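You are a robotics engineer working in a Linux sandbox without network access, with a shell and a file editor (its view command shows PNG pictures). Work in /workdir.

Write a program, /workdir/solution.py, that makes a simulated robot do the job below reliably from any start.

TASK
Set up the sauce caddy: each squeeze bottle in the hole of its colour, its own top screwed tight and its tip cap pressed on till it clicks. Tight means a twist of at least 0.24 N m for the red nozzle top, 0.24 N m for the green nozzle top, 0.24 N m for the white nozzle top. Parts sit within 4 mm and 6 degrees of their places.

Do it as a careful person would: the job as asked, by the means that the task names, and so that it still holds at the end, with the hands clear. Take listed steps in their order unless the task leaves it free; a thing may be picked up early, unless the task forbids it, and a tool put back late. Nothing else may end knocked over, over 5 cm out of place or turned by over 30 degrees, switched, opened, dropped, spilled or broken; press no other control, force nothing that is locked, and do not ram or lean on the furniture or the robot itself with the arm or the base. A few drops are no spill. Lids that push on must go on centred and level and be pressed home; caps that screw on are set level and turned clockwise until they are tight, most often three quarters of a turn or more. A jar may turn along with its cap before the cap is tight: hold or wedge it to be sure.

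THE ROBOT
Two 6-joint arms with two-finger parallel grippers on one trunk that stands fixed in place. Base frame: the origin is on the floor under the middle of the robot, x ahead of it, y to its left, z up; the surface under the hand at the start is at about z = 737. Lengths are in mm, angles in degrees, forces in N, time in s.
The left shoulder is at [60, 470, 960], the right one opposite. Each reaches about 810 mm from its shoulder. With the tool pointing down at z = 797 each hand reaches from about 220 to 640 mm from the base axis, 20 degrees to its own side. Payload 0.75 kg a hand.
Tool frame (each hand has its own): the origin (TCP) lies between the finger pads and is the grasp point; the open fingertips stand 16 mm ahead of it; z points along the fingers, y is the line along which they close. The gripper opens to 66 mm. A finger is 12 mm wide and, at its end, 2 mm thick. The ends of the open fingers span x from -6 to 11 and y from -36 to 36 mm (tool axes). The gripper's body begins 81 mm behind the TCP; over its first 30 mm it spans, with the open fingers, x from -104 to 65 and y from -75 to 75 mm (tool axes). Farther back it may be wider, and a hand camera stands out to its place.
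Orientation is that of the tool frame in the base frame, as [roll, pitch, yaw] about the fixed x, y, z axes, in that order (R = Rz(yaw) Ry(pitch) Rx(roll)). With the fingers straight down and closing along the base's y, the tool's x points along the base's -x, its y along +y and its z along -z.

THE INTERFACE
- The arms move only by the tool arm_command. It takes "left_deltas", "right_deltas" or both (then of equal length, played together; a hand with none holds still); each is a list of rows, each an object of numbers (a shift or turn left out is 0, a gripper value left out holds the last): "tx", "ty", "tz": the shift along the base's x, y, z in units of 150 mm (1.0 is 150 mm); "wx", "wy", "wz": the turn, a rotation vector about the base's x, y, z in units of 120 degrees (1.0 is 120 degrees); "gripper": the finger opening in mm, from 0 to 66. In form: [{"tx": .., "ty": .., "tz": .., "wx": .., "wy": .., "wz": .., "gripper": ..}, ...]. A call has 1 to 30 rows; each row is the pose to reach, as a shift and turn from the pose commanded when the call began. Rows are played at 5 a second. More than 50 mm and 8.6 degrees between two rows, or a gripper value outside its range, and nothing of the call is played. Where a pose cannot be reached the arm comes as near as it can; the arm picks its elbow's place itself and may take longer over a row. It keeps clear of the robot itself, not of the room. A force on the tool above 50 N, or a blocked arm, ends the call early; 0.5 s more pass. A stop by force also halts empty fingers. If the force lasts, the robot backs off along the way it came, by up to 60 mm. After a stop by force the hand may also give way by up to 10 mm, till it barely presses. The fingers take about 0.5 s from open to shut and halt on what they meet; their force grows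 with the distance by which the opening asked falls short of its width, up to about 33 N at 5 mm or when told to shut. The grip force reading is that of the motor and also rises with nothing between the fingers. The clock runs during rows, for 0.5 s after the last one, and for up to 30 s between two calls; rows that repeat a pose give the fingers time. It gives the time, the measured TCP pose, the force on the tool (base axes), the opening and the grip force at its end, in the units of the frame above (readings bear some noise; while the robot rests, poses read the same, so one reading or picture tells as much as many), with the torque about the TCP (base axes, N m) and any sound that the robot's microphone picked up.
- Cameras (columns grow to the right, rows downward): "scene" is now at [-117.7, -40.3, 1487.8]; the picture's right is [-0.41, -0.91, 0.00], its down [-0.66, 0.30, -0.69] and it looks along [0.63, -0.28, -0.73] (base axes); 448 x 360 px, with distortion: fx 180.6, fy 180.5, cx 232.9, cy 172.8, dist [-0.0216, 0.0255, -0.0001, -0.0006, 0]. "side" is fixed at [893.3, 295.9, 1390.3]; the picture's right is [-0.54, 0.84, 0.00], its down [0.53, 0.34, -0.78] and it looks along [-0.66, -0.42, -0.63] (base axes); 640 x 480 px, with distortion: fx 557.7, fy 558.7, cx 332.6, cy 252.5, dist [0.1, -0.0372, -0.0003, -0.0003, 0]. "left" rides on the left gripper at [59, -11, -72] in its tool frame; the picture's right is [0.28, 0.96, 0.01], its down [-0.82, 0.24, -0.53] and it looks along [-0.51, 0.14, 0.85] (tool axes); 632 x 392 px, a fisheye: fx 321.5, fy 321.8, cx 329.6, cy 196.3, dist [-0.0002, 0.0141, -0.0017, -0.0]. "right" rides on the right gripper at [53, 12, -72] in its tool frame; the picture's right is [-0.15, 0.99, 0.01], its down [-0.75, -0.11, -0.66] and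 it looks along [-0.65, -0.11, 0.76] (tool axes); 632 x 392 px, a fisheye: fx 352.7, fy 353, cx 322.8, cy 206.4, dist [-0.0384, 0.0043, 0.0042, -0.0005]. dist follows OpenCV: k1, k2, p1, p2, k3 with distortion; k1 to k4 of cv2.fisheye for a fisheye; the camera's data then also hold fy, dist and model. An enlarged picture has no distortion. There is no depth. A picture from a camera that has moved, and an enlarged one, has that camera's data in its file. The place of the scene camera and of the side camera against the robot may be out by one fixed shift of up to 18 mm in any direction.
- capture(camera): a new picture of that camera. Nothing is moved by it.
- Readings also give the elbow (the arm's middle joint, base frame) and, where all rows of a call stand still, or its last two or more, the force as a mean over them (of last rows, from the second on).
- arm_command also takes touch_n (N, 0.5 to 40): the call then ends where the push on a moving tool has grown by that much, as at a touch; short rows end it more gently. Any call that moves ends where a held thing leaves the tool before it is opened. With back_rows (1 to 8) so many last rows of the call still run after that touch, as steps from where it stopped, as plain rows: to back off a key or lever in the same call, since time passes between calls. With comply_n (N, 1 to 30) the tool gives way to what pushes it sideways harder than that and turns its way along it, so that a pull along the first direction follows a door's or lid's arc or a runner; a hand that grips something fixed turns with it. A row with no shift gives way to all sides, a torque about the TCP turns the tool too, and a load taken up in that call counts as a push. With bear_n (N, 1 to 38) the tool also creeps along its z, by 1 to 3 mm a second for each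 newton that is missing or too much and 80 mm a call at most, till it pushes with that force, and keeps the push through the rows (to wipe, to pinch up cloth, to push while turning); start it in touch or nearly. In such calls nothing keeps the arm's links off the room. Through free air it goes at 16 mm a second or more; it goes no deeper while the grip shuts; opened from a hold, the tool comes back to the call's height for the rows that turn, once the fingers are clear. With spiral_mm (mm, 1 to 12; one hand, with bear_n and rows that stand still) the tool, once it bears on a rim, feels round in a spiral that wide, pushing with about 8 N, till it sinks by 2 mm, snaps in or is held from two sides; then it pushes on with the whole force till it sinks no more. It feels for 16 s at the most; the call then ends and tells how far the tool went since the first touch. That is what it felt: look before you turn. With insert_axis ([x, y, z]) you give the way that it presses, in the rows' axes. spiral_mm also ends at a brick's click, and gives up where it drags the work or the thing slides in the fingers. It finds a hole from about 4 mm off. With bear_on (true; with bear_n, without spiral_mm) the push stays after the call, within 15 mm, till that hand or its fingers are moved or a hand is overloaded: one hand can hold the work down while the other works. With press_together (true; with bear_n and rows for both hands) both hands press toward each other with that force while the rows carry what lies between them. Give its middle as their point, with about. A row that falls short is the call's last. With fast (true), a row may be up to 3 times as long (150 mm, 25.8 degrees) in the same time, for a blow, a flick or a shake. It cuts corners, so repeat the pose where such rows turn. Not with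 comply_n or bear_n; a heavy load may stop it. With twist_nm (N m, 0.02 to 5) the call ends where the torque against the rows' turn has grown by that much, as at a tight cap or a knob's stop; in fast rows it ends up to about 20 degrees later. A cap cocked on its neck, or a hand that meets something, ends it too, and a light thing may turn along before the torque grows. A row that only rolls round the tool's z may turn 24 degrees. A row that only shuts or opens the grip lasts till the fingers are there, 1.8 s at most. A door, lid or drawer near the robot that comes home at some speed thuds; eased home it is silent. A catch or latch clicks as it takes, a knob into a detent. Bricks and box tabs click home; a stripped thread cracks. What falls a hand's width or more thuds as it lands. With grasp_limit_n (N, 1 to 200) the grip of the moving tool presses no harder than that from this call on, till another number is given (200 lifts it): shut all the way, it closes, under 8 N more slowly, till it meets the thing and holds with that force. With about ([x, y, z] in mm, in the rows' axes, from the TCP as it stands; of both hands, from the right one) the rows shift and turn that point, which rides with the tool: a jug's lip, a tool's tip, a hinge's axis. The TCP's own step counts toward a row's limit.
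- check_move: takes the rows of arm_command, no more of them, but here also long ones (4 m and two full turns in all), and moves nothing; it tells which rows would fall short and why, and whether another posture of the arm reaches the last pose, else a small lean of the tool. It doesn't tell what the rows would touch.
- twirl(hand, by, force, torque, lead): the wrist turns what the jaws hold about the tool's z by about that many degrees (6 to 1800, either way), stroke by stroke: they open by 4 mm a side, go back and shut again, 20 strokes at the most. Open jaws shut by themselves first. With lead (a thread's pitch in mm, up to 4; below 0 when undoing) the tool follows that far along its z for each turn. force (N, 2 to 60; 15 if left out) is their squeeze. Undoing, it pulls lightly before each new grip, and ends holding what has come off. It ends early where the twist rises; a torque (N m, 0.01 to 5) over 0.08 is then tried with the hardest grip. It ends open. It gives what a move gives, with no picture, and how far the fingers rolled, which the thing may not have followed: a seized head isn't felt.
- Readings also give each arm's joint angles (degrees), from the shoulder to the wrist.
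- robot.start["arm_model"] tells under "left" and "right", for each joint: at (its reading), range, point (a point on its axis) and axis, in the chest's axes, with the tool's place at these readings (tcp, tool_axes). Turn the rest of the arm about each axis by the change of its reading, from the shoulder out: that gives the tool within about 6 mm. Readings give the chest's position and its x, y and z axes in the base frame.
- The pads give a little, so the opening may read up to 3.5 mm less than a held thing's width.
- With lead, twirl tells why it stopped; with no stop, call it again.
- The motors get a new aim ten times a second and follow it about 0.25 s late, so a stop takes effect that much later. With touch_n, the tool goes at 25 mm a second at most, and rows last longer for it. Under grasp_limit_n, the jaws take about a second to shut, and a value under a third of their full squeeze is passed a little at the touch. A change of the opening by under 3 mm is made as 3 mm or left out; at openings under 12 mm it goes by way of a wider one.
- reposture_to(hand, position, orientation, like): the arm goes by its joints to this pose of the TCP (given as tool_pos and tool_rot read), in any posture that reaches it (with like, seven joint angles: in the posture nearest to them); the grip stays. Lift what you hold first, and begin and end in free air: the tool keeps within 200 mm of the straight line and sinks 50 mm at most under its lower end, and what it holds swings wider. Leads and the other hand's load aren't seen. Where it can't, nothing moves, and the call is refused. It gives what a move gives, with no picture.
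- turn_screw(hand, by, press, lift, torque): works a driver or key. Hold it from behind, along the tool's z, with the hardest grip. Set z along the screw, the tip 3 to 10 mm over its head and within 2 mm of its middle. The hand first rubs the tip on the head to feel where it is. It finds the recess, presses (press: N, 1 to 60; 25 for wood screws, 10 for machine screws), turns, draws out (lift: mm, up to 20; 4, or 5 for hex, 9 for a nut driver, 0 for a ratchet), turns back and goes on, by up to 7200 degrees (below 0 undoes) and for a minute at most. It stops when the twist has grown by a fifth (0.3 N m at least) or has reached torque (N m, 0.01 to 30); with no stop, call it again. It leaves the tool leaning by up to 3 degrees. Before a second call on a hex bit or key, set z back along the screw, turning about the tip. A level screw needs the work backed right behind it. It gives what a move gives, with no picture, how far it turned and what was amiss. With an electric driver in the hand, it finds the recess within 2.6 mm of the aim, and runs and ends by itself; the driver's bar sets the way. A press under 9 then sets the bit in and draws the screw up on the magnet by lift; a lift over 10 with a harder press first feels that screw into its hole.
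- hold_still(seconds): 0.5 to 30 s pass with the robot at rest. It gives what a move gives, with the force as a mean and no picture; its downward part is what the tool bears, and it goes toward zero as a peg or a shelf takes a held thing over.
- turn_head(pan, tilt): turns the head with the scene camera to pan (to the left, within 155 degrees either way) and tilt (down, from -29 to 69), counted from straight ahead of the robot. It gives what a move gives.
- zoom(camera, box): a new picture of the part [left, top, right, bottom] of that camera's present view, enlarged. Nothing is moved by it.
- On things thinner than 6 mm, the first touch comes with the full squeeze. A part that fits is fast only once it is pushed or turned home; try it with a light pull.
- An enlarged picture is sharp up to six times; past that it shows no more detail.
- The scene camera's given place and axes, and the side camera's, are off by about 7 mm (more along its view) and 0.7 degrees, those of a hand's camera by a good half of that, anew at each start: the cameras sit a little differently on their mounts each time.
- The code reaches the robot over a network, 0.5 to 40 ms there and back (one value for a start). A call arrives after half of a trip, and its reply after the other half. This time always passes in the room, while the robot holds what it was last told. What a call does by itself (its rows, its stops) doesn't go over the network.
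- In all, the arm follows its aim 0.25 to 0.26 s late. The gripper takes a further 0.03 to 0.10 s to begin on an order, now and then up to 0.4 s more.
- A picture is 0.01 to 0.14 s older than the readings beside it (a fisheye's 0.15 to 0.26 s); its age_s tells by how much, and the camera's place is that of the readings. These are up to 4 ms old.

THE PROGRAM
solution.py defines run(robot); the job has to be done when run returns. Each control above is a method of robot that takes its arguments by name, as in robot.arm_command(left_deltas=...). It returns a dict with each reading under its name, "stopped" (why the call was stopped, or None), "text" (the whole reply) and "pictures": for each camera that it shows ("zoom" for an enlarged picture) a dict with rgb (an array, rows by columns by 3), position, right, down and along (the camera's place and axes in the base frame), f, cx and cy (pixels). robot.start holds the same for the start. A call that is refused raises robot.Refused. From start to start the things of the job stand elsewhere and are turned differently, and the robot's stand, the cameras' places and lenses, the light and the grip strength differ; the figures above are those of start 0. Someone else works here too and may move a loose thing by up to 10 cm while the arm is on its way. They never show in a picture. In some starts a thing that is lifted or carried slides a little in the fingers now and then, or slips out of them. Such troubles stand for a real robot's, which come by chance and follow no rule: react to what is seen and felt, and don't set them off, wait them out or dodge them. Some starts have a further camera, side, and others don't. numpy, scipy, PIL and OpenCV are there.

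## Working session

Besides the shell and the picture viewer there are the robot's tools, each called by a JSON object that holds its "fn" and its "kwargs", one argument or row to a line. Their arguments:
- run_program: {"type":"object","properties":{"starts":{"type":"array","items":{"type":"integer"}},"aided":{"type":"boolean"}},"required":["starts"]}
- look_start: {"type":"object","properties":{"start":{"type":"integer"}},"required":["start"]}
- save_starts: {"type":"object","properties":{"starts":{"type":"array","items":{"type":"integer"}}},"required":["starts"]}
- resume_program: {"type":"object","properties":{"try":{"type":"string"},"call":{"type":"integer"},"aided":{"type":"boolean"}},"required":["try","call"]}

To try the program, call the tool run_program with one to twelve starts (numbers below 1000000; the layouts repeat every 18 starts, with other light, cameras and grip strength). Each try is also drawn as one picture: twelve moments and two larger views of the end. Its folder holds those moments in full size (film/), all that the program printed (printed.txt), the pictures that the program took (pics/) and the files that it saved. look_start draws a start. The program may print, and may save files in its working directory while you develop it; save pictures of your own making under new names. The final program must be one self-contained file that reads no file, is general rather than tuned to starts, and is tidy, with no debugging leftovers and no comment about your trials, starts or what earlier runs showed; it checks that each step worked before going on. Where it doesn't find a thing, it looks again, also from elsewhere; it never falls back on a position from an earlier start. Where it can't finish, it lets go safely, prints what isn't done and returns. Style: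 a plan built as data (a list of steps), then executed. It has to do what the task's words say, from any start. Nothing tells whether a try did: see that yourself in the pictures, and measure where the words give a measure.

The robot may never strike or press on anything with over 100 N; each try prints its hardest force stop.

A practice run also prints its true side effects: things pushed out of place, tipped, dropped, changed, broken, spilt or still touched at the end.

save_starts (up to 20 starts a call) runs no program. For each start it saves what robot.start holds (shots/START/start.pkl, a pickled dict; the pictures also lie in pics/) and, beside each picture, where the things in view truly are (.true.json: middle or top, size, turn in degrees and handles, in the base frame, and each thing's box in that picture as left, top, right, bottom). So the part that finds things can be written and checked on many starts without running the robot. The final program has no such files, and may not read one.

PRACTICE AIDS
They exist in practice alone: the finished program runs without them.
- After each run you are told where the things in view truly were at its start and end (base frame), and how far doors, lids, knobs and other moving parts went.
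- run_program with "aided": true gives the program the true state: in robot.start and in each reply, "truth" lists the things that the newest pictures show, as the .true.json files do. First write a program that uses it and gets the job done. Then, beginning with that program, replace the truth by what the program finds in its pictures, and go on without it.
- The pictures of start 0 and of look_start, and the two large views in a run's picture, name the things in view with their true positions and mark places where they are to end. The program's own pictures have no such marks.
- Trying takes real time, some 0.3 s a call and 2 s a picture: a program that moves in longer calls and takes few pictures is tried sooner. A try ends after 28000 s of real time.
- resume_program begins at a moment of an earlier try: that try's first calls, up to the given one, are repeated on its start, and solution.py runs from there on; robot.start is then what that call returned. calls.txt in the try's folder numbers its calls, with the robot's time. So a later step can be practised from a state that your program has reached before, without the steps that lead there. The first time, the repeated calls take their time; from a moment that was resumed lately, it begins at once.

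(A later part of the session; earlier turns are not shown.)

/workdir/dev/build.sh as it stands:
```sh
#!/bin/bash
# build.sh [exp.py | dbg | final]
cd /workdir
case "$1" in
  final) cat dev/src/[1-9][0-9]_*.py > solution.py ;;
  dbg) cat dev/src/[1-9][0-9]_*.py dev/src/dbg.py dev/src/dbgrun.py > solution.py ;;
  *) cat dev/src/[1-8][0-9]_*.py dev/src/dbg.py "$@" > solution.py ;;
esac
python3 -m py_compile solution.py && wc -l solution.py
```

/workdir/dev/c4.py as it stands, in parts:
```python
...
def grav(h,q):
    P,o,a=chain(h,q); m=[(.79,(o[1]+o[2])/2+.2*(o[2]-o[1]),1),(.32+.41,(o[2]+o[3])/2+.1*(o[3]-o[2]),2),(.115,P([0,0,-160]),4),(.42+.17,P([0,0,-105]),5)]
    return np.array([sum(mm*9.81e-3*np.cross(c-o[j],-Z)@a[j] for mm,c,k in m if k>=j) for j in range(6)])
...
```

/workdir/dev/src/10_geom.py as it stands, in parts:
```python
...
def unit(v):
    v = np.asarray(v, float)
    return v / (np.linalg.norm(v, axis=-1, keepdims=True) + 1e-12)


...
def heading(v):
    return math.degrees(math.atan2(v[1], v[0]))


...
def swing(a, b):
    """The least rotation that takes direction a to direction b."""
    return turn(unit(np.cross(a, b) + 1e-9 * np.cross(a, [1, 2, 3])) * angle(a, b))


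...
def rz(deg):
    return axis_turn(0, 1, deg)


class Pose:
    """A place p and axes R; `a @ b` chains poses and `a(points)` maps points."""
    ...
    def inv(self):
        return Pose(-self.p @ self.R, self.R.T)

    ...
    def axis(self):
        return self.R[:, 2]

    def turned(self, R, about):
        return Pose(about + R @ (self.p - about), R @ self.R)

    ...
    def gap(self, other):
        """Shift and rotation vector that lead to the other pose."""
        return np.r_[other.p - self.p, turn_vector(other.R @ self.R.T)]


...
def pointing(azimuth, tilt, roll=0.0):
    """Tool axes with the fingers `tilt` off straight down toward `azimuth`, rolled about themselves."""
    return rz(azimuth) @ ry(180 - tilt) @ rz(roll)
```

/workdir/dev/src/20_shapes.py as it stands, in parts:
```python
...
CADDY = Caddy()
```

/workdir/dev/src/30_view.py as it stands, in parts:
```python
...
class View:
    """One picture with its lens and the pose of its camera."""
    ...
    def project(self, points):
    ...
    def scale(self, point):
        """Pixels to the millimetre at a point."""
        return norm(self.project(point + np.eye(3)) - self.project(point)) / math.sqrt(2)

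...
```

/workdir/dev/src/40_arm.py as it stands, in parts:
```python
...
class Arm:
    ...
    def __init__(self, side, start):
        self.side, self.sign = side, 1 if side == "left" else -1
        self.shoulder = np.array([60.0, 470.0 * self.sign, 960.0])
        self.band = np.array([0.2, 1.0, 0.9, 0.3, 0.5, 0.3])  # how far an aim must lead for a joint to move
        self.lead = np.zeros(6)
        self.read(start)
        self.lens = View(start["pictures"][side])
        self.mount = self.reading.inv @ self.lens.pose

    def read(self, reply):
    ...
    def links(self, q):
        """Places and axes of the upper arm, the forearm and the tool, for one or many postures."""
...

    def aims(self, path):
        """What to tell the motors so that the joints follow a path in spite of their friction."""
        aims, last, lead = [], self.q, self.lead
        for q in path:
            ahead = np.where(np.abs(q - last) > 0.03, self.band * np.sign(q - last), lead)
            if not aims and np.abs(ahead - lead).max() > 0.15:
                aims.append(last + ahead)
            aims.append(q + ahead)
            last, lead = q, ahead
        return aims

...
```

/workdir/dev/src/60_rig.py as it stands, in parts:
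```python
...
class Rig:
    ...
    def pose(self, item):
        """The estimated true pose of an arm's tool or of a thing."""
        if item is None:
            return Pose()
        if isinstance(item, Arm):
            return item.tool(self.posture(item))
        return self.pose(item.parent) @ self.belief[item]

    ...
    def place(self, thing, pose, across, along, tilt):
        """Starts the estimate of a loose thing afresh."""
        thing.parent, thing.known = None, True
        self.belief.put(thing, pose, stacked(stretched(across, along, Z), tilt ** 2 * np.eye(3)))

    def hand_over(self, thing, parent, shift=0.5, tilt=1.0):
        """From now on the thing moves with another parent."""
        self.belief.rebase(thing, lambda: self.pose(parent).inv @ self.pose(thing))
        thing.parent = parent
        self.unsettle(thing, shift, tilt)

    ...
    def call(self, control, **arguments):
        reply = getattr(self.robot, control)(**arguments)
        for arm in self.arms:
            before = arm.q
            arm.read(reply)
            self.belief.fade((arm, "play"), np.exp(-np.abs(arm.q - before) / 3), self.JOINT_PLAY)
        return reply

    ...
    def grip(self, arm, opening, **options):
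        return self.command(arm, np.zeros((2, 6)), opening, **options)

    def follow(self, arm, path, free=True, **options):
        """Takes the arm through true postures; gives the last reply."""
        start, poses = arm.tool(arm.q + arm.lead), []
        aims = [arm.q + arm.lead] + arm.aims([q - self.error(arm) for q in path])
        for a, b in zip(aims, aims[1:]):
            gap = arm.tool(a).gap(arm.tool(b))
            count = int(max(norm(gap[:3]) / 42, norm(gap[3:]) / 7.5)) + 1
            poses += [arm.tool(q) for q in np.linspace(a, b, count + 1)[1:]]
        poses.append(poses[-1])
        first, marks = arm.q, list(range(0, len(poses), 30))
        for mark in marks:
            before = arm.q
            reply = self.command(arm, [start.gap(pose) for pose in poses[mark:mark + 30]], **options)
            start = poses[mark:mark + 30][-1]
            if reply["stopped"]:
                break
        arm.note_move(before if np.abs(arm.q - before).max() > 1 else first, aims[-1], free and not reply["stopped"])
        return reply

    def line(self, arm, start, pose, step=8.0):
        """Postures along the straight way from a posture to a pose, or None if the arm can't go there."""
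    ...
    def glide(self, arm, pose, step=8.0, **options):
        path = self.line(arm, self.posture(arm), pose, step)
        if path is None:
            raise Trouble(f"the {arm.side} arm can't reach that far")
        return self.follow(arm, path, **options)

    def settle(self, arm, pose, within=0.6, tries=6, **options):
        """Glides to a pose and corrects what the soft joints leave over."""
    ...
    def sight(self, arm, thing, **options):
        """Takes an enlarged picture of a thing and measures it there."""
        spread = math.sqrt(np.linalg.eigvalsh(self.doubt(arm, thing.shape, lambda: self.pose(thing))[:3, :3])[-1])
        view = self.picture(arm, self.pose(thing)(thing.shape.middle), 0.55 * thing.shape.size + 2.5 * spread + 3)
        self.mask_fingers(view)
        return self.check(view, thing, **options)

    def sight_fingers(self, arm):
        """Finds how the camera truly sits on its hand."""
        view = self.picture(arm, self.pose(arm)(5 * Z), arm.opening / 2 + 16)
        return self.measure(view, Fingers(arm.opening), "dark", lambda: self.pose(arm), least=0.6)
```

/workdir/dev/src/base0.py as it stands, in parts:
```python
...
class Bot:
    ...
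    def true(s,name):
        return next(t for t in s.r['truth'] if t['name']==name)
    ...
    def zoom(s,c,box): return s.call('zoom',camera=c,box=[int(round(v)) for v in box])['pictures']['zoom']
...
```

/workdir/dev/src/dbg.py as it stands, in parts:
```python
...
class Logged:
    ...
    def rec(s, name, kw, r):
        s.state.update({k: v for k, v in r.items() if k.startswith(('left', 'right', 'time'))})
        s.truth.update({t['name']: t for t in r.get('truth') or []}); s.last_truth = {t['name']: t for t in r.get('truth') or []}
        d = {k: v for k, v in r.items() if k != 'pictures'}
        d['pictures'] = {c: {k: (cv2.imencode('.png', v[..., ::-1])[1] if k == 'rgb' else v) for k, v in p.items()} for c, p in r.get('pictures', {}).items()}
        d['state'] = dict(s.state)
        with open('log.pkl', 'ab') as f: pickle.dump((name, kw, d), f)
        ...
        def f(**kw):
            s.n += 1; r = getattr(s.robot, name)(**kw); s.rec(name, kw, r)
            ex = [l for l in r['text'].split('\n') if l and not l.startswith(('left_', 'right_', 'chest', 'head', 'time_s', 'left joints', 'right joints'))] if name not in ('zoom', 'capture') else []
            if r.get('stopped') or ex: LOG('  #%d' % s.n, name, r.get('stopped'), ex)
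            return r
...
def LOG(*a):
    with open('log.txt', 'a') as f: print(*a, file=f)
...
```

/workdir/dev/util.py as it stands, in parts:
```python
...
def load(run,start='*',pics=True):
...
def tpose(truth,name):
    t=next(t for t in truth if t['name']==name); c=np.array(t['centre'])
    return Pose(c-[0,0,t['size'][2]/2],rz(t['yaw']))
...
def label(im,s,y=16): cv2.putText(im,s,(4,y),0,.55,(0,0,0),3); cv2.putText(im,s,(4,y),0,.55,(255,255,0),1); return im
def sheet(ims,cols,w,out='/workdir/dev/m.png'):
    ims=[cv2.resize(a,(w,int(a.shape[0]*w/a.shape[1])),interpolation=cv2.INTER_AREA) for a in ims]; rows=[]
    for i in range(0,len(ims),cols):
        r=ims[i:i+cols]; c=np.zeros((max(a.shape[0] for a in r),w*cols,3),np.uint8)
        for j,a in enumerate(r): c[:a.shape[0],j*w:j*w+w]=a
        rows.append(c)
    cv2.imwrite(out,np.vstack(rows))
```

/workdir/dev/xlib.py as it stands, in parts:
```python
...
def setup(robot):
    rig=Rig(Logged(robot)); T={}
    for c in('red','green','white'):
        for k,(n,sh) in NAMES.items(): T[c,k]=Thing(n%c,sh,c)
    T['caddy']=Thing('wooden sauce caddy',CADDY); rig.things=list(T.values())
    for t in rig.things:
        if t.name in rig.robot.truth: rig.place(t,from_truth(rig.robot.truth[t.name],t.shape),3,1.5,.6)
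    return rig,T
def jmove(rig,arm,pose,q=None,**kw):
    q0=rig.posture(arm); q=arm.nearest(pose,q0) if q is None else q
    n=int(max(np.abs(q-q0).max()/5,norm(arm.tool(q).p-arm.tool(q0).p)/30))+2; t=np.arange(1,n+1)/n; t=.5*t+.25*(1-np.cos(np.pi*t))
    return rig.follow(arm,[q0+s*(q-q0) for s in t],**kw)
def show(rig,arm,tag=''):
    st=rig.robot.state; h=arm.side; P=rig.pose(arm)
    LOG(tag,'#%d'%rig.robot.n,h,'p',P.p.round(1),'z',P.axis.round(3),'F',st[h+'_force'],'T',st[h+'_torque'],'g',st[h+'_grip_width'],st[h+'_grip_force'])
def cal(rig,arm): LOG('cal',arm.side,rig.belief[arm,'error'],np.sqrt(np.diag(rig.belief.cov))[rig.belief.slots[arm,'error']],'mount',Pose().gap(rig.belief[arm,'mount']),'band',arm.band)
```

```bash
cd /workdir && cut -c1-150 runs/008_start0/log.txt
```

```text
  0.2 lead [-0.04 -0.21  0.53  0.09  0.12  0.03] later [0. 0. 0. 0. 0. 0.]
  0.4 lead [-0.03 -0.32  0.64 -0.07  0.03  0.03] later [0.   0.05 0.01 0.05 0.06 0.  ]
  0.6 lead [-0.11 -0.66  0.98  0.11 -0.29 -0.01] later [-0.    0.03 -0.06  0.    0.06  0.  ]
  0.8 lead [-0.2  -0.44  1.2   0.19 -0.1  -0.01] later [0. 0. 0. 0. 0. 0.]
  1.0 lead [-0.1  -0.36  1.4  -0.02  0.07  0.08] later [0. 0. 0. 0. 0. 0.]
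  1.2 lead [-0.02 -0.33  1.35 -0.03  0.06  0.17] later [-0.02  0.    0.    0.04  0.   -0.01]
  1.4 lead [-0.21 -0.18  1.23  0.17  0.22  0.02] later [0. 0. 0. 0. 0. 0.]
  1.6 lead [-0.09 -0.05  0.98  0.09  0.3   0.17] later [ 0.04  0.07  0.31  0.01 -0.02 -0.03]
  1.8 lead [-0.14 -0.44  0.86  0.09 -0.11  0.24] later [ 0.01  0.   -0.    0.   -0.    0.01]
  2.0 lead [-0.29 -0.42  1.01  0.27  0.03  0.11] later [ 0.    0.02  0.01 -0.   -0.01 -0.  ]
  2.2 lead [-0.13 -0.28  1.1   0.05  0.21  0.28] later [0.   0.05 0.01 0.05 0.   0.  ]
  2.4 lead [-0.29 -0.3   1.05  0.24  0.13  0.1 ] later [-0.01 -0.01  0.01 -0.    0.01 -0.  ]
  2.6 lead [-0.11 -0.12  0.74  0.    0.36  0.33] later [ 0.01  0.07 -0.02 -0.04  0.08  0.01]
  2.8 lead [-0.26 -0.34  0.9   0.27 -0.    0.1 ] later [-0.01 -0.    0.01  0.1   0.   -0.  ]
  3.0 lead [-0.06 -0.27  1.07  0.02  0.15  0.33] later [0. 0. 0. 0. 0. 0.]
  3.2 lead [-0.15 -0.23  1.2   0.19  0.2   0.23] later [0. 0. 0. 0. 0. 0.]
  3.0 lead [-0.24 -0.47  1.03 -0.01 -0.1   0.14] later [-0.01  0.01 -0.01 -0.   -0.01 -0.  ]
  2.8 lead [-0.33 -0.7   0.84 -0.01 -0.24 -0.  ] later [-0.01 -0.    0.   -0.01  0.   -0.01]
  2.6 lead [-0.29 -0.9   0.72 -0.2  -0.49  0.02] later [-0.   -0.01 -0.    0.    0.01  0.  ]
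  2.4 lead [-0.33 -1.11  0.53 -0.11 -0.29 -0.13] later [ 0.02  0.   -0.   -0.05  0.    0.01]
  2.2 lead [-0.41 -1.33  0.56  0.   -0.24 -0.21] later [-0.    0.    0.02 -0.   -0.06 -0.  ]
  2.0 lead [-0.41 -1.54  0.5  -0.02 -0.19 -0.2 ] later [-0.01 -0.    0.   -0.    0.   -0.01]
  1.8 lead [-0.42 -1.73  0.33 -0.01 -0.36 -0.3 ] later [0. 0. 0. 0. 0. 0.]
  1.6 lead [-0.35 -1.94  0.48 -0.19 -0.51 -0.22] later [-0.05  0.02 -0.01 -0.02 -0.22 -0.03]
  1.4 lead [-0.36 -2.19  0.63  0.08 -0.41 -0.31] later [ 0.   -0.03  0.01 -0.   -0.05 -0.  ]
  1.2 lead [-0.25 -2.35  0.42 -0.13 -0.2  -0.2 ] later [-0.    0.01 -0.02 -0.   -0.01 -0.  ]
  1.0 lead [-0.31 -2.59  0.31 -0.   -0.19 -0.27] later [0. 0. 0. 0. 0. 0.]
  0.8 lead [-0.33 -2.74  0.74 -0.07 -0.08 -0.28] later [-0.05 -0.01 -0.    0.01 -0.03 -0.08]
  0.6 lead [-0.33 -2.91  0.59 -0.01 -0.28 -0.27] later [-0.01 -0.   -0.02 -0.   -0.   -0.  ]
  0.4 lead [-0.32 -2.84  0.41 -0.15 -0.16 -0.32] later [-0.01 -0.01  0.01 -0.    0.01 -0.  ]
  0.2 lead [-0.33 -2.88  0.4  -0.21 -0.21  0.13] later [-0.01  0.   -0.01 -0.15 -0.   -0.01]
  0.0 lead [-0.21 -3.1   0.95 -0.2  -0.39  0.29] later [-0.02 -0.   -0.07  0.01  0.01 -0.01]
 -0.2 lead [-0.21 -3.3   1.29 -0.08 -0.6   0.3 ] later [-0.    0.01 -0.01 -0.1  -0.   -0.  ]
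 -0.4 lead [-0.24 -3.13  1.1  -0.12 -0.48  0.23] later [0. 0. 0. 0. 0. 0.]
 -0.2 lead [-0.05 -2.87  1.32  0.08 -0.19  0.43] later [0. 0. 0. 0. 0. 0.]
  0.0 lead [-0.05 -2.62  1.4   0.11 -0.29  0.48] later [0.01 0.   0.   0.   0.1  0.  ]
  0.2 lead [-0.15 -2.42  1.53  0.26 -0.14 -0.07] later [ 0.01  0.   -0.    0.05 -0.    0.01]
  0.4 lead [-0.04 -2.21  1.55  0.06 -0.07  0.12] later [ 0.01  0.03  0.13  0.06 -0.01  0.01]
  0.6 lead [-0.12 -2.    1.09  0.24  0.11  0.03] later [-0.01 -0.01  0.01 -0.    0.01 -0.  ]
  0.8 lead [ 0.02 -1.8   1.    0.03  0.11  0.2 ] later [ 0.06  0.05  0.05  0.01 -0.05  0.08]
  1.0 lead [-0.03 -1.62  1.11  0.   -0.2   0.12] later [ 0.07 -0.01 -0.02 -0.01  0.01 -0.02]
  1.2 lead [ 0.01 -1.38  1.2   0.   -0.19  0.23] later [ 0.02  0.01 -0.01  0.01 -0.01  0.01]
  1.4 lead [ 0.02 -1.18  0.94 -0.03  0.02  0.33] later [-0.03  0.01  0.16 -0.01  0.   -0.01]
  1.6 lead [-0.05 -0.99  0.73  0.    0.24  0.3 ] later [ 0.   -0.    0.03  0.    0.01  0.  ]
  1.8 lead [ 0.03 -0.8   0.91  0.14  0.14  0.43] later [0. 0. 0. 0. 0. 0.]
  2.0 lead [-0.01 -0.55  0.8   0.28  0.34  0.41] later [ 0.07  0.01 -0.01  0.04 -0.01 -0.02]
  2.2 lead [-0.02 -0.36  0.92 -0.03  0.1   0.03] later [-0.01  0.01  0.01  0.01 -0.01  0.05]
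  2.4 lead [-0.04 -0.21  0.58  0.15  0.29  0.03] later [ 0.   -0.03  0.06  0.   -0.03 -0.  ]
  2.4 lead [-0.04 -0.18  0.52  0.15  0.32  0.03] later [0. 0. 0. 0. 0. 0.]
  2.4 lead [-0.04 -0.18  0.52  0.15  0.32  0.03] later [ 0.    0.01  0.   -0.   -0.01 -0.  ]
  2.4 lead [-0.04 -0.19  0.52  0.15  0.32  0.03] later [0. 0. 0. 0. 0. 0.]
 -0.6 lead [-0.2  -3.04  0.84 -0.11 -0.47  0.01] later [-0.   -0.2   0.01 -0.01 -0.24  0.  ]
  2.4 lead [ 0.02 -0.05  0.96  0.28  0.27  0.11] later [ 0.03 -0.03  0.15  0.01  0.03  0.02]
 -0.6 lead [-0.3  -2.93  0.68 -0.12 -0.63 -0.1 ] later [-0.04  0.   -0.07 -0.01 -0.03 -0.02]
  2.4 lead [-0.09 -0.2   1.19  0.29  0.22  0.05] later [ 0.06 -0.01  0.15  0.03 -0.    0.13]
  1.4 lead [-0.32 -1.26  0.3  -0.03 -0.49 -0.19] later [-0.05  0.01 -0.2  -0.   -0.   -0.02]
  2.4 lead [-0.12 -0.36  1.08  0.17  0.29  0.04] later [ 0.   -0.    0.11  0.06 -0.01  0.  ]
  1.4 lead [-0.4  -1.42  0.31 -0.14 -0.38 -0.23] later [ 0.    0.03 -0.05 -0.01 -0.02 -0.05]
  2.4 lead [-0.14 -0.39  0.85  0.19  0.12  0.07] later [ 0.02  0.01  0.03 -0.    0.    0.06]
```

```bash
cd /workdir && python3 - <<'EOF'
__name__='x'; exec(open('/workdir/dev/c4.py').read())
for s in(0,1):
    R=pickle.load(open(f'/workdir/runs/006_start{s}/rec.pkl','rb')); groups=[]
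    for r in R:
        if not groups or groups[-1][-1][0]!=r[0] or np.abs(groups[-1][-1][5]-r[1]).max()>8: groups.append([])
        groups[-1].append(r)
    for G in groups:
        h=G[0][0]; c=np.zeros(6); Ls=[];Ms=[]
        for _,q0,l0,b0,want,q in G:
            ahead=np.where(np.abs(want-q0)>.03,b0*np.sign(want-q0),l0); c=c+(want+ahead)-(q0+l0); Ls.append(c-q); Ms.append(q-q0)
        Ls,Ms=np.array(Ls),np.array(Ms); out=[]
        for j in range(6):
            m=np.abs(Ms[:,j])>.15; A=np.c_[np.sign(Ms[m,j]),np.ones(m.sum()),np.arange(len(m))[m]]
            k=np.linalg.lstsq(A,Ls[m,j],rcond=None)[0]; out.append('%.2f(%.2f)'%(k[0],np.std(A@k-Ls[m,j])))
        print(s,h,len(G),'tau',grav(h,G[0][1])[[1,2,4]],*out)
EOF
```

```text
0 left 42 tau [ 3.9   3.13 -0.01] 0.16(0.11) 0.80(0.12) 0.33(0.16) 0.09(0.13) 0.14(0.11) 0.11(0.27)
0 left 44 tau [ 7.93  3.36 -0.  ] 0.16(0.08) 1.27(0.21) 0.35(0.45) 0.09(0.11) 0.17(0.31) 0.23(0.17)
0 left 41 tau [5.02 3.25 0.56] 0.14(0.10) 0.93(0.09) 0.39(0.16) 0.22(0.69) 0.15(0.22) 0.28(0.64)
0 right 45 tau [ 3.86  3.12 -0.01] 0.11(0.10) 0.90(0.09) 0.40(0.12) 0.10(0.10) 0.24(0.14) 0.11(0.16)
0 right 41 tau [ 7.94  3.36 -0.  ] 0.12(0.05) 1.36(0.16) 0.19(0.48) 0.05(0.10) 0.16(0.31) 0.11(0.09)
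0 right 44 tau [5.   3.21 0.55] 0.09(0.09) 1.05(0.10) 0.39(0.16) 0.06(0.54) 0.21(0.21) 0.10(0.45)
1 left 44 tau [ 3.87  3.13 -0.01] 0.14(0.12) 0.86(0.12) 0.42(0.18) 0.01(0.12) 0.15(0.17) 0.15(0.23)
1 left 45 tau [ 7.93  3.35 -0.01] 0.17(0.08) 1.44(0.20) 0.43(0.60) 0.07(0.11) 0.07(0.38) 0.14(0.19)
1 left 40 tau [5.02 3.2  0.56] 0.09(0.16) 1.07(0.10) 0.41(0.17) 0.06(0.86) 0.14(0.22) 0.06(0.77)
1 right 43 tau [ 3.88  3.14 -0.01] 0.13(0.19) 0.82(0.12) 0.39(0.15) 0.07(0.13) 0.28(0.16) 0.09(0.21)
1 right 43 tau [ 7.92  3.35 -0.  ] 0.13(0.05) 1.19(0.49) 0.28(0.45) 0.04(0.09) 0.12(0.26) 0.16(0.17)
1 right 45 tau [5.06 3.21 0.56] 0.13(0.13) 1.14(0.07) 0.40(0.11) 0.23(0.83) 0.12(0.23) 0.21(0.76)
```

```bash
cd /workdir && python3 - <<'EOF'
p='dev/src/40_arm.py'; s=open(p).read()
s=s.replace('''        self.band = np.array([0.2, 1.0, 0.9, 0.3, 0.5, 0.3])  # how far an aim must lead for a joint to move
        self.lead = np.zeros(6)
''','''        self.lead = np.zeros(6)  # how far each motor's aim is ahead of its joint
''')
a=s.index('    def aims(')
s=s[:a]+'''    def band(self, q):
        """How far each aim must lead before its joint moves; the shoulder's friction grows with its load."""
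        _, (elbow, fore), (tcp, _) = self.links(q)
        out = np.array([elbow, elbow + self.FORE * fore[:, 2], tcp]) - self.shoulder
        return np.array([0.13, 0.4 + abs([1, 1, 0.35] @ out @ rz(q[0])[:, 0]) / 1050, 0.38, 0.1, 0.2, 0.14])

    def aims(self, path):
        """What to tell the motors so that the joints follow a path in spite of their friction."""
        aims, last, lead = [], self.q, self.lead
        for q in path:
            ahead = np.where(np.abs(q - last) > 0.04, self.band(q) * np.sign(q - last), lead)
            if not aims and np.abs(ahead - lead).max() > 0.5:
                aims.append(last + ahead)
            aims.append(q + ahead)
            last, lead = q, ahead
        return aims

    def note_move(self, before, aim):
        """Keeps track of the leads: a joint that went the way it was led is at the edge of its band."""
        band, lead = self.band(self.q), aim - self.q
        self.lead = np.where((self.q - before) * np.sign(lead) > 0.15, band * np.sign(lead), np.clip(lead, -band, band))
'''
open(p,'w').write(s)
p='dev/src/60_rig.py'; s=open(p).read()
s=s.replace("def follow(self, arm, path, free=True, **options):","def follow(self, arm, path, **options):")
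s=s.replace('''        first, marks = arm.q, list(range(0, len(poses), 30))
        for mark in marks:
            before = arm.q
''','''        before = arm.q
        for mark in range(0, len(poses), 30):
''')
s=s.replace('''        arm.note_move(before if np.abs(arm.q - before).max() > 1 else first, aims[-1], free and not reply["stopped"])''','''        arm.note_move(before, aims[-1])''')
open(p,'w').write(s)
p='dev/xlib.py'; s=open(p).read()
s=s.replace(",'band',arm.band","")
s+='''
def park(rig,arm): jmove(rig,arm,Pose([300,430*arm.sign,1130],pointing(-10*arm.sign,0)))
def calibrate(rig,T):
    for arm in rig.arms: park(rig,arm)
    for arm in rig.arms:
        jmove(rig,arm,Pose([330,300*arm.sign,1000],pointing(0,0))); rig.grip(arm,40); rig.sight_fingers(arm); rig.grip(arm,66)
        c=rig.pose(T['caddy'])(CADDY.middle); az=heading(c-arm.shoulder)
        for daz,tilt,roll in[(0,0,0),(-35,25,-60),(35,25,60)]:
            R=pointing(az+daz,tilt,roll); P=Pose(c-R@(arm.mount.p+300*unit([-.4,0,1])),R); jmove(rig,arm,P); rig.sight(arm,T['caddy'])
        cal(rig,arm); park(rig,arm)
def err(rig,thing,tag=''):
    t=rig.robot.last_truth.get(thing.name); P=rig.pose(thing)
    LOG(tag,thing.name,'est',P(thing.shape.middle).round(1),'axis',P.axis.round(3),'true',t and (t['centre'],t['tilt'],t['yaw']))
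def pick(rig,arm,thing,R,at,opening,force,back=60):
    G=lambda:Pose(rig.pose(thing)(at)-R@[1.5,0,0],R)
    jmove(rig,arm,G()+(-back*R[:,2])+[0,0,60]); rig.grip(arm,opening); rig.glide(arm,G()+(-back*R[:,2]),step=15); rig.sight(arm,thing); err(rig,thing,'pre')
    rig.settle(arm,G()+(-back*.6*R[:,2]),1.5,2); rig.glide(arm,G()+(-4*R[:,2])); LOG('gap',rig.pose(arm).gap(G())); rig.settle(arm,G(),1,3); LOG('gap',rig.pose(arm).gap(G()))
    rig.grip(arm,0,grasp_limit_n=force); rig.grip(arm,0); show(rig,arm,'closed'); rig.hand_over(thing,arm,2,2)
def inhand(rig,thing): P=rig.belief[thing]; LOG('inhand',thing.name,'middle',P(thing.shape.middle),'axis',P.axis.round(3))
def tool_for(rig,thing,p,axis=Z):
    """tool pose that puts the held thing's origin at p with its axis along axis"""
    P=rig.pose(thing); return rig.pose(thing.parent).turned(swing(P.axis,axis),P.p)+(p-P.p)
def snap(rig,point,radius,name):
    for cam in('side','scene'):
        pic=rig.robot.start['pictures'].get(cam)
        if pic is None: continue
        v=View(pic) if cam=='side' else rig.head; u=v.project(point); h=max(radius*v.scale(point),v.size[0]/12)
        try: z=rig.robot.zoom(camera=cam,box=[int(x) for x in(u[0]-h,u[1]-h*.78,u[0]+h,u[1]+h*.78)])['pictures']['zoom']; cv2.imwrite('s_%s_%s.jpg'%(name,cam),z['rgb'][...,::-1]); return
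        except Exception as e: LOG('snap',e)
'''
open(p,'w').write(s)
EOF
cat > dev/e6.py <<'EOF'
def run(robot):
    rig,T=setup(robot); L,Rr=rig.arms; calibrate(rig,T); bot,top,cap=[T['green',k] for k in('bottle','top','cap')]
    z0=rig.pose(bot).p[2]; W=np.array([330,30,z0])
    pick(rig,L,bot,pointing(heading(rig.pose(bot).p-L.shoulder),0),[0,0,100],66,15,70); rig.sight(L,bot); inhand(rig,bot)
    rig.glide(L,rig.pose(L)+[0,0,20]); rig.glide(L,tool_for(rig,bot,W+[0,0,15]),step=20); rig.sight(L,bot); inhand(rig,bot); err(rig,bot,'carried')
    rig.glide(L,tool_for(rig,bot,W-[0,0,3]),step=4); show(rig,L,'down'); rig.hand_over(bot,None,1,1); rig.grip(L,66); rig.glide(L,rig.pose(L)+[0,0,70],step=15)
    rig.place(bot,Pose(rig.pose(bot).p),2,2,.5); rig.sight(L,bot); err(rig,bot,'placed'); rig.glide(L,rig.pose(L)+[-20,50,40],step=15)
    R=pointing(heading(W-L.shoulder),78); jmove(rig,L,Pose(W+[0,0,200]-110*R[:,2],R))
    pick(rig,L,bot,R,[0,0,66],66,20,70); rig.sight(L,bot); inhand(rig,bot); err(rig,bot,'held'); snap(rig,W+[0,40,100],170,'hold')
    pick(rig,Rr,top,pointing(heading(rig.pose(top).p-Rr.shoulder),0),[0,0,18],62,15,60)
    rig.glide(Rr,rig.pose(Rr)+[0,0,60],step=15); rig.sight(Rr,top); inhand(rig,top); err(rig,top,'lifted'); rig.glide(Rr,rig.pose(Rr)+[0,0,140],step=25)
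    neck=lambda h:rig.pose(bot)([0,0,132+h])
    az=heading(W-Rr.shoulder); jmove(rig,Rr,Pose(neck(70),pointing(az,0))); rig.sight(Rr,bot); rig.sight(Rr,top); inhand(rig,top); err(rig,bot,'above')
    rig.settle(Rr,tool_for(rig,top,neck(20),rig.pose(bot).axis),1,3); rig.sight(Rr,bot); rig.sight(Rr,top)
    rel=lambda:(rig.pose(bot).inv@rig.pose(top))
    for h in(8,3,0,-3,-6,-9,-12,-15):
        rig.glide(Rr,tool_for(rig,top,neck(h),rig.pose(bot).axis),step=4); LOG('h',h,'rel',rel().p,rel().axis.round(3)); show(rig,Rr)
        if rel().p[2]-132>h+4: break
    rig.sight(Rr,top); rig.sight(Rr,bot); LOG('rel',rel().p,rel().axis.round(3)); err(rig,top,'set'); err(rig,bot); snap(rig,W+[0,0,130],100,'set')
    for k in range(8):
        rig.call('twirl',hand='right',by=90,force=20,torque=.35,lead=3); show(rig,Rr,'twirled'); show(rig,L); snap(rig,W+[0,0,130],100,'tw%d'%k); err(rig,top); err(rig,bot)
EOF
dev/build.sh dev/xlib.py dev/e6.py
```

```text
920 solution.py
```

{"fn": "run_program", "kwargs": {
  "starts": [0],
  "aided": true
}}

```text
start 0: the program crashed; ended at 11 s after 6 calls; force stops 0; side effects: none; picture: runs/009_start0/film.png
truly, at the start (base frame, mm): wooden sauce caddy middle [468.0, -115.0, 780.0], turned -99.0 degrees; red squeeze bottle middle [530.0, 109.0, 813.0], turned -104.0 degrees; green squeeze bottle middle [370.0, 162.0, 813.0], turned -96.0 degrees; white squeeze bottle middle [612.0, 82.0, 813.0], turned 138.0 degrees; red nozzle top middle [350.0, -72.0, 770.0], turned -143.0 degrees; red tip cap middle [408.0, -294.0, 754.0], turned 54.0 degrees; green nozzle top middle [391.0, -493.0, 770.0], turned -129.0 degrees; green tip cap middle [321.0, -468.0, 754.0], turned 103.0 degrees; white nozzle top middle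 [266.0, -218.0, 770.0], turned 95.0 degrees; white tip cap middle [297.0, -342.0, 754.0], turned 141.0 degrees; yellow drying board middle [415.0, -99.0, 742.0], turned -104.0 degrees; sauce caddy leaflet middle [680.0, -240.0, 869.0], turned -104.0 degrees
truly, at the end (base frame, mm): wooden sauce caddy middle [468.0, -115.0, 780.0], turned -99.0 degrees; red squeeze bottle middle [530.0, 109.0, 813.0], turned -104.0 degrees; green squeeze bottle middle [370.0, 162.0, 813.0], turned -96.0 degrees; white squeeze bottle middle [612.0, 82.0, 813.0], turned 138.0 degrees; red nozzle top middle [350.0, -72.0, 770.0], turned -143.0 degrees; red tip cap middle [408.0, -294.0, 754.0], turned 54.0 degrees; green nozzle top middle [391.0, -493.0, 770.0], turned -129.0 degrees; green tip cap middle [321.0, -468.0, 754.0], turned 103.0 degrees; white nozzle top middle [266.0, -218.0, 770.0], turned 95.0 degrees; white tip cap middle [297.0, -342.0, 754.0], turned 141.0 degrees
Traceback (most recent call last):
  File "solution.py", line 901, in run
    rig,T=setup(robot); L,Rr=rig.arms; calibrate(rig,T); bot,top,cap=[T['green',k] for k in('bottle','top','cap')]
                                       ~~~~~~~~~^^^^^^^
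  File "solution.py", line 879, in calibrate
    R=pointing(az+daz,tilt,roll); P=Pose(c-R@(arm.mount.p+300*unit([-.4,0,1])),R); jmove(rig,arm,P); rig.sight(arm,T['caddy'])
                                                                                   ~~~~~^^^^^^^^^^^
  File "solution.py", line 865, in jmove
    n=int(max(np.abs(q-q0).max()/5,norm(arm.tool(q).p-arm.tool(q0).p)/30))+2; t=np.arange(1,n+1)/n; t=.5*t+.25*(1-np.cos(np.pi*t))
                     ~^~~
TypeError: unsupported operand type(s) for -: 'NoneType' and 'float'
```

```bash
cd /workdir && cut -c1-330 runs/009_start0/log.txt; tail -5 runs/009_start0/printed.txt
```

```text
    v001 #5 left Fingers ok 0.92 n81 s1.5 moved [ 0.8 -1.5 -3.3 -0.4 -0.2 -0.2] d97 0.1s
                                                                                   ~~~~~^^^^^^^^^^^
  File "solution.py", line 865, in jmove
    n=int(max(np.abs(q-q0).max()/5,norm(arm.tool(q).p-arm.tool(q0).p)/30))+2; t=np.arange(1,n+1)/n; t=.5*t+.25*(1-np.cos(np.pi*t))
                     ~^~~
TypeError: unsupported operand type(s) for -: 'NoneType' and 'float'
```

```bash
cd /workdir && python3 - <<'EOF'
exec(open('/workdir/dev/util.py').read())
import json
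ims=[]
for s in range(18):
    T={}
    for f in glob.glob(f'shots/{s}/pics/*.true.json'):
        d=json.load(open(f))
        for t in (d if isinstance(d,list) else d.get('things',d)): T[t['name']]=t
    B=tpose(T.values(),'yellow drying board'); C=tpose(T.values(),'wooden sauce caddy')
    if 'sauce caddy leaflet' in T:
        Lf=tpose(T.values(),'sauce caddy leaflet'); r=B.inv@Lf; print(s,'leaf in board',r.p,'%.0f'%heading(r.R[:,0]),T['sauce caddy leaflet']['size'],'caddy in board',(B.inv@C).p,'%.0f'%heading((B.inv@C).R[:,0]))
    else: Lf=None; print(s,'no leaf','caddy in board',(B.inv@C).p,'%.0f'%heading((B.inv@C).R[:,0]),[k for k in T if not any(w in k for w in('bottle','top','cap','caddy','board'))])
    im=np.full((420,560,3),255,np.uint8); px=lambda p:(int(280-p[1]*.42),int(410-(p[0]-0)*.45))
    def box(P,sz,col): cv2.polylines(im,[np.array([px(P([a*sz[0]/2,b*sz[1]/2,0])) for a,b in((1,1),(1,-1),(-1,-1),(-1,1))])],True,col,1)
    box(B,[840,300],(0,180,220)); box(C,[334,104],(0,60,140))
    if Lf: box(Lf,[420,193],(120,120,120))
    for n,t in T.items():
        col={'red':(0,0,255),'gre':(0,160,0),'whi':(90,90,90)}.get(n[:3])
        if col:
            cv2.circle(im,px(t['centre']),12 if 'bottle' in n else 10 if 'top' in n else 3,col,-1 if 'top' not in n else 2)
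            if 'cap' in n: cv2.line(im,px(t['centre']),px(np.array(t['centre'])+30*rz(t['yaw'])[:,0]),col,1)
    for x,col in((-82,(0,0,255)),(0,(0,160,0)),(82,(90,90,90))): cv2.circle(im,px(C([x,10,0])),11,col,1)
    for y in(470,-470): cv2.ellipse(im,px([60,y]),(int(585*.42),int(585*.45)),0,0,360,(255,200,200),1)
    ims.append(label(im,str(s)))
sheet(ims,5,400)
EOF
```

```text
0 leaf in board [ 72.7  291.24  -0.5 ] -0 [420.0, 193.0, 265.0] caddy in board [ 2.7 55.3 10. ] 5
1 no leaf caddy in board [-4.4  64.86 10.  ] -14 []
2 no leaf caddy in board [29.89 73.54 10.  ] 12 []
3 no leaf caddy in board [-24.  72.  10.] 0 []
4 leaf in board [  2.1 294.1   0.5] -4 [420.0, 193.0, 265.0] caddy in board [-235.2    77.01   10.  ] 8
5 no leaf caddy in board [ 1.73 51.94 10.  ] 19 []
6 leaf in board [-70.16 313.85  -0.5 ] -12 [420.0, 193.0, 265.0] caddy in board [19.79 66.13 10.  ] 5
7 no leaf caddy in board [ 9.22 74.54 10.  ] 6 []
8 no leaf caddy in board [25.55 88.57 10.  ] -5 []
9 no leaf caddy in board [35.95 54.38 10.  ] 180 []
10 leaf in board [107.79 321.6   -0.5 ] 10 [420.0, 193.0, 265.0] caddy in board [-10.3   64.19  10.  ] 8
11 no leaf caddy in board [-12.48  85.24  10.  ] -1 []
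12 no leaf caddy in board [11.84 88.21 10.  ] 6 []
13 no leaf caddy in board [ 4.97 72.4  10.  ] -11 []
14 no leaf caddy in board [58.87 67.   10.  ] -173 []
15 leaf in board [ 55.85 280.75   0.5 ] 1 [420.0, 193.0, 265.0] caddy in board [19.71 90.07 10.  ] 4
16 no leaf caddy in board [18.08 57.88 10.  ] 15 []
17 leaf in board [ 15.49 330.57   0.5 ] 10 [420.0, 193.0, 265.0] caddy in board [ 6.36 86.1  10.  ] 4
```

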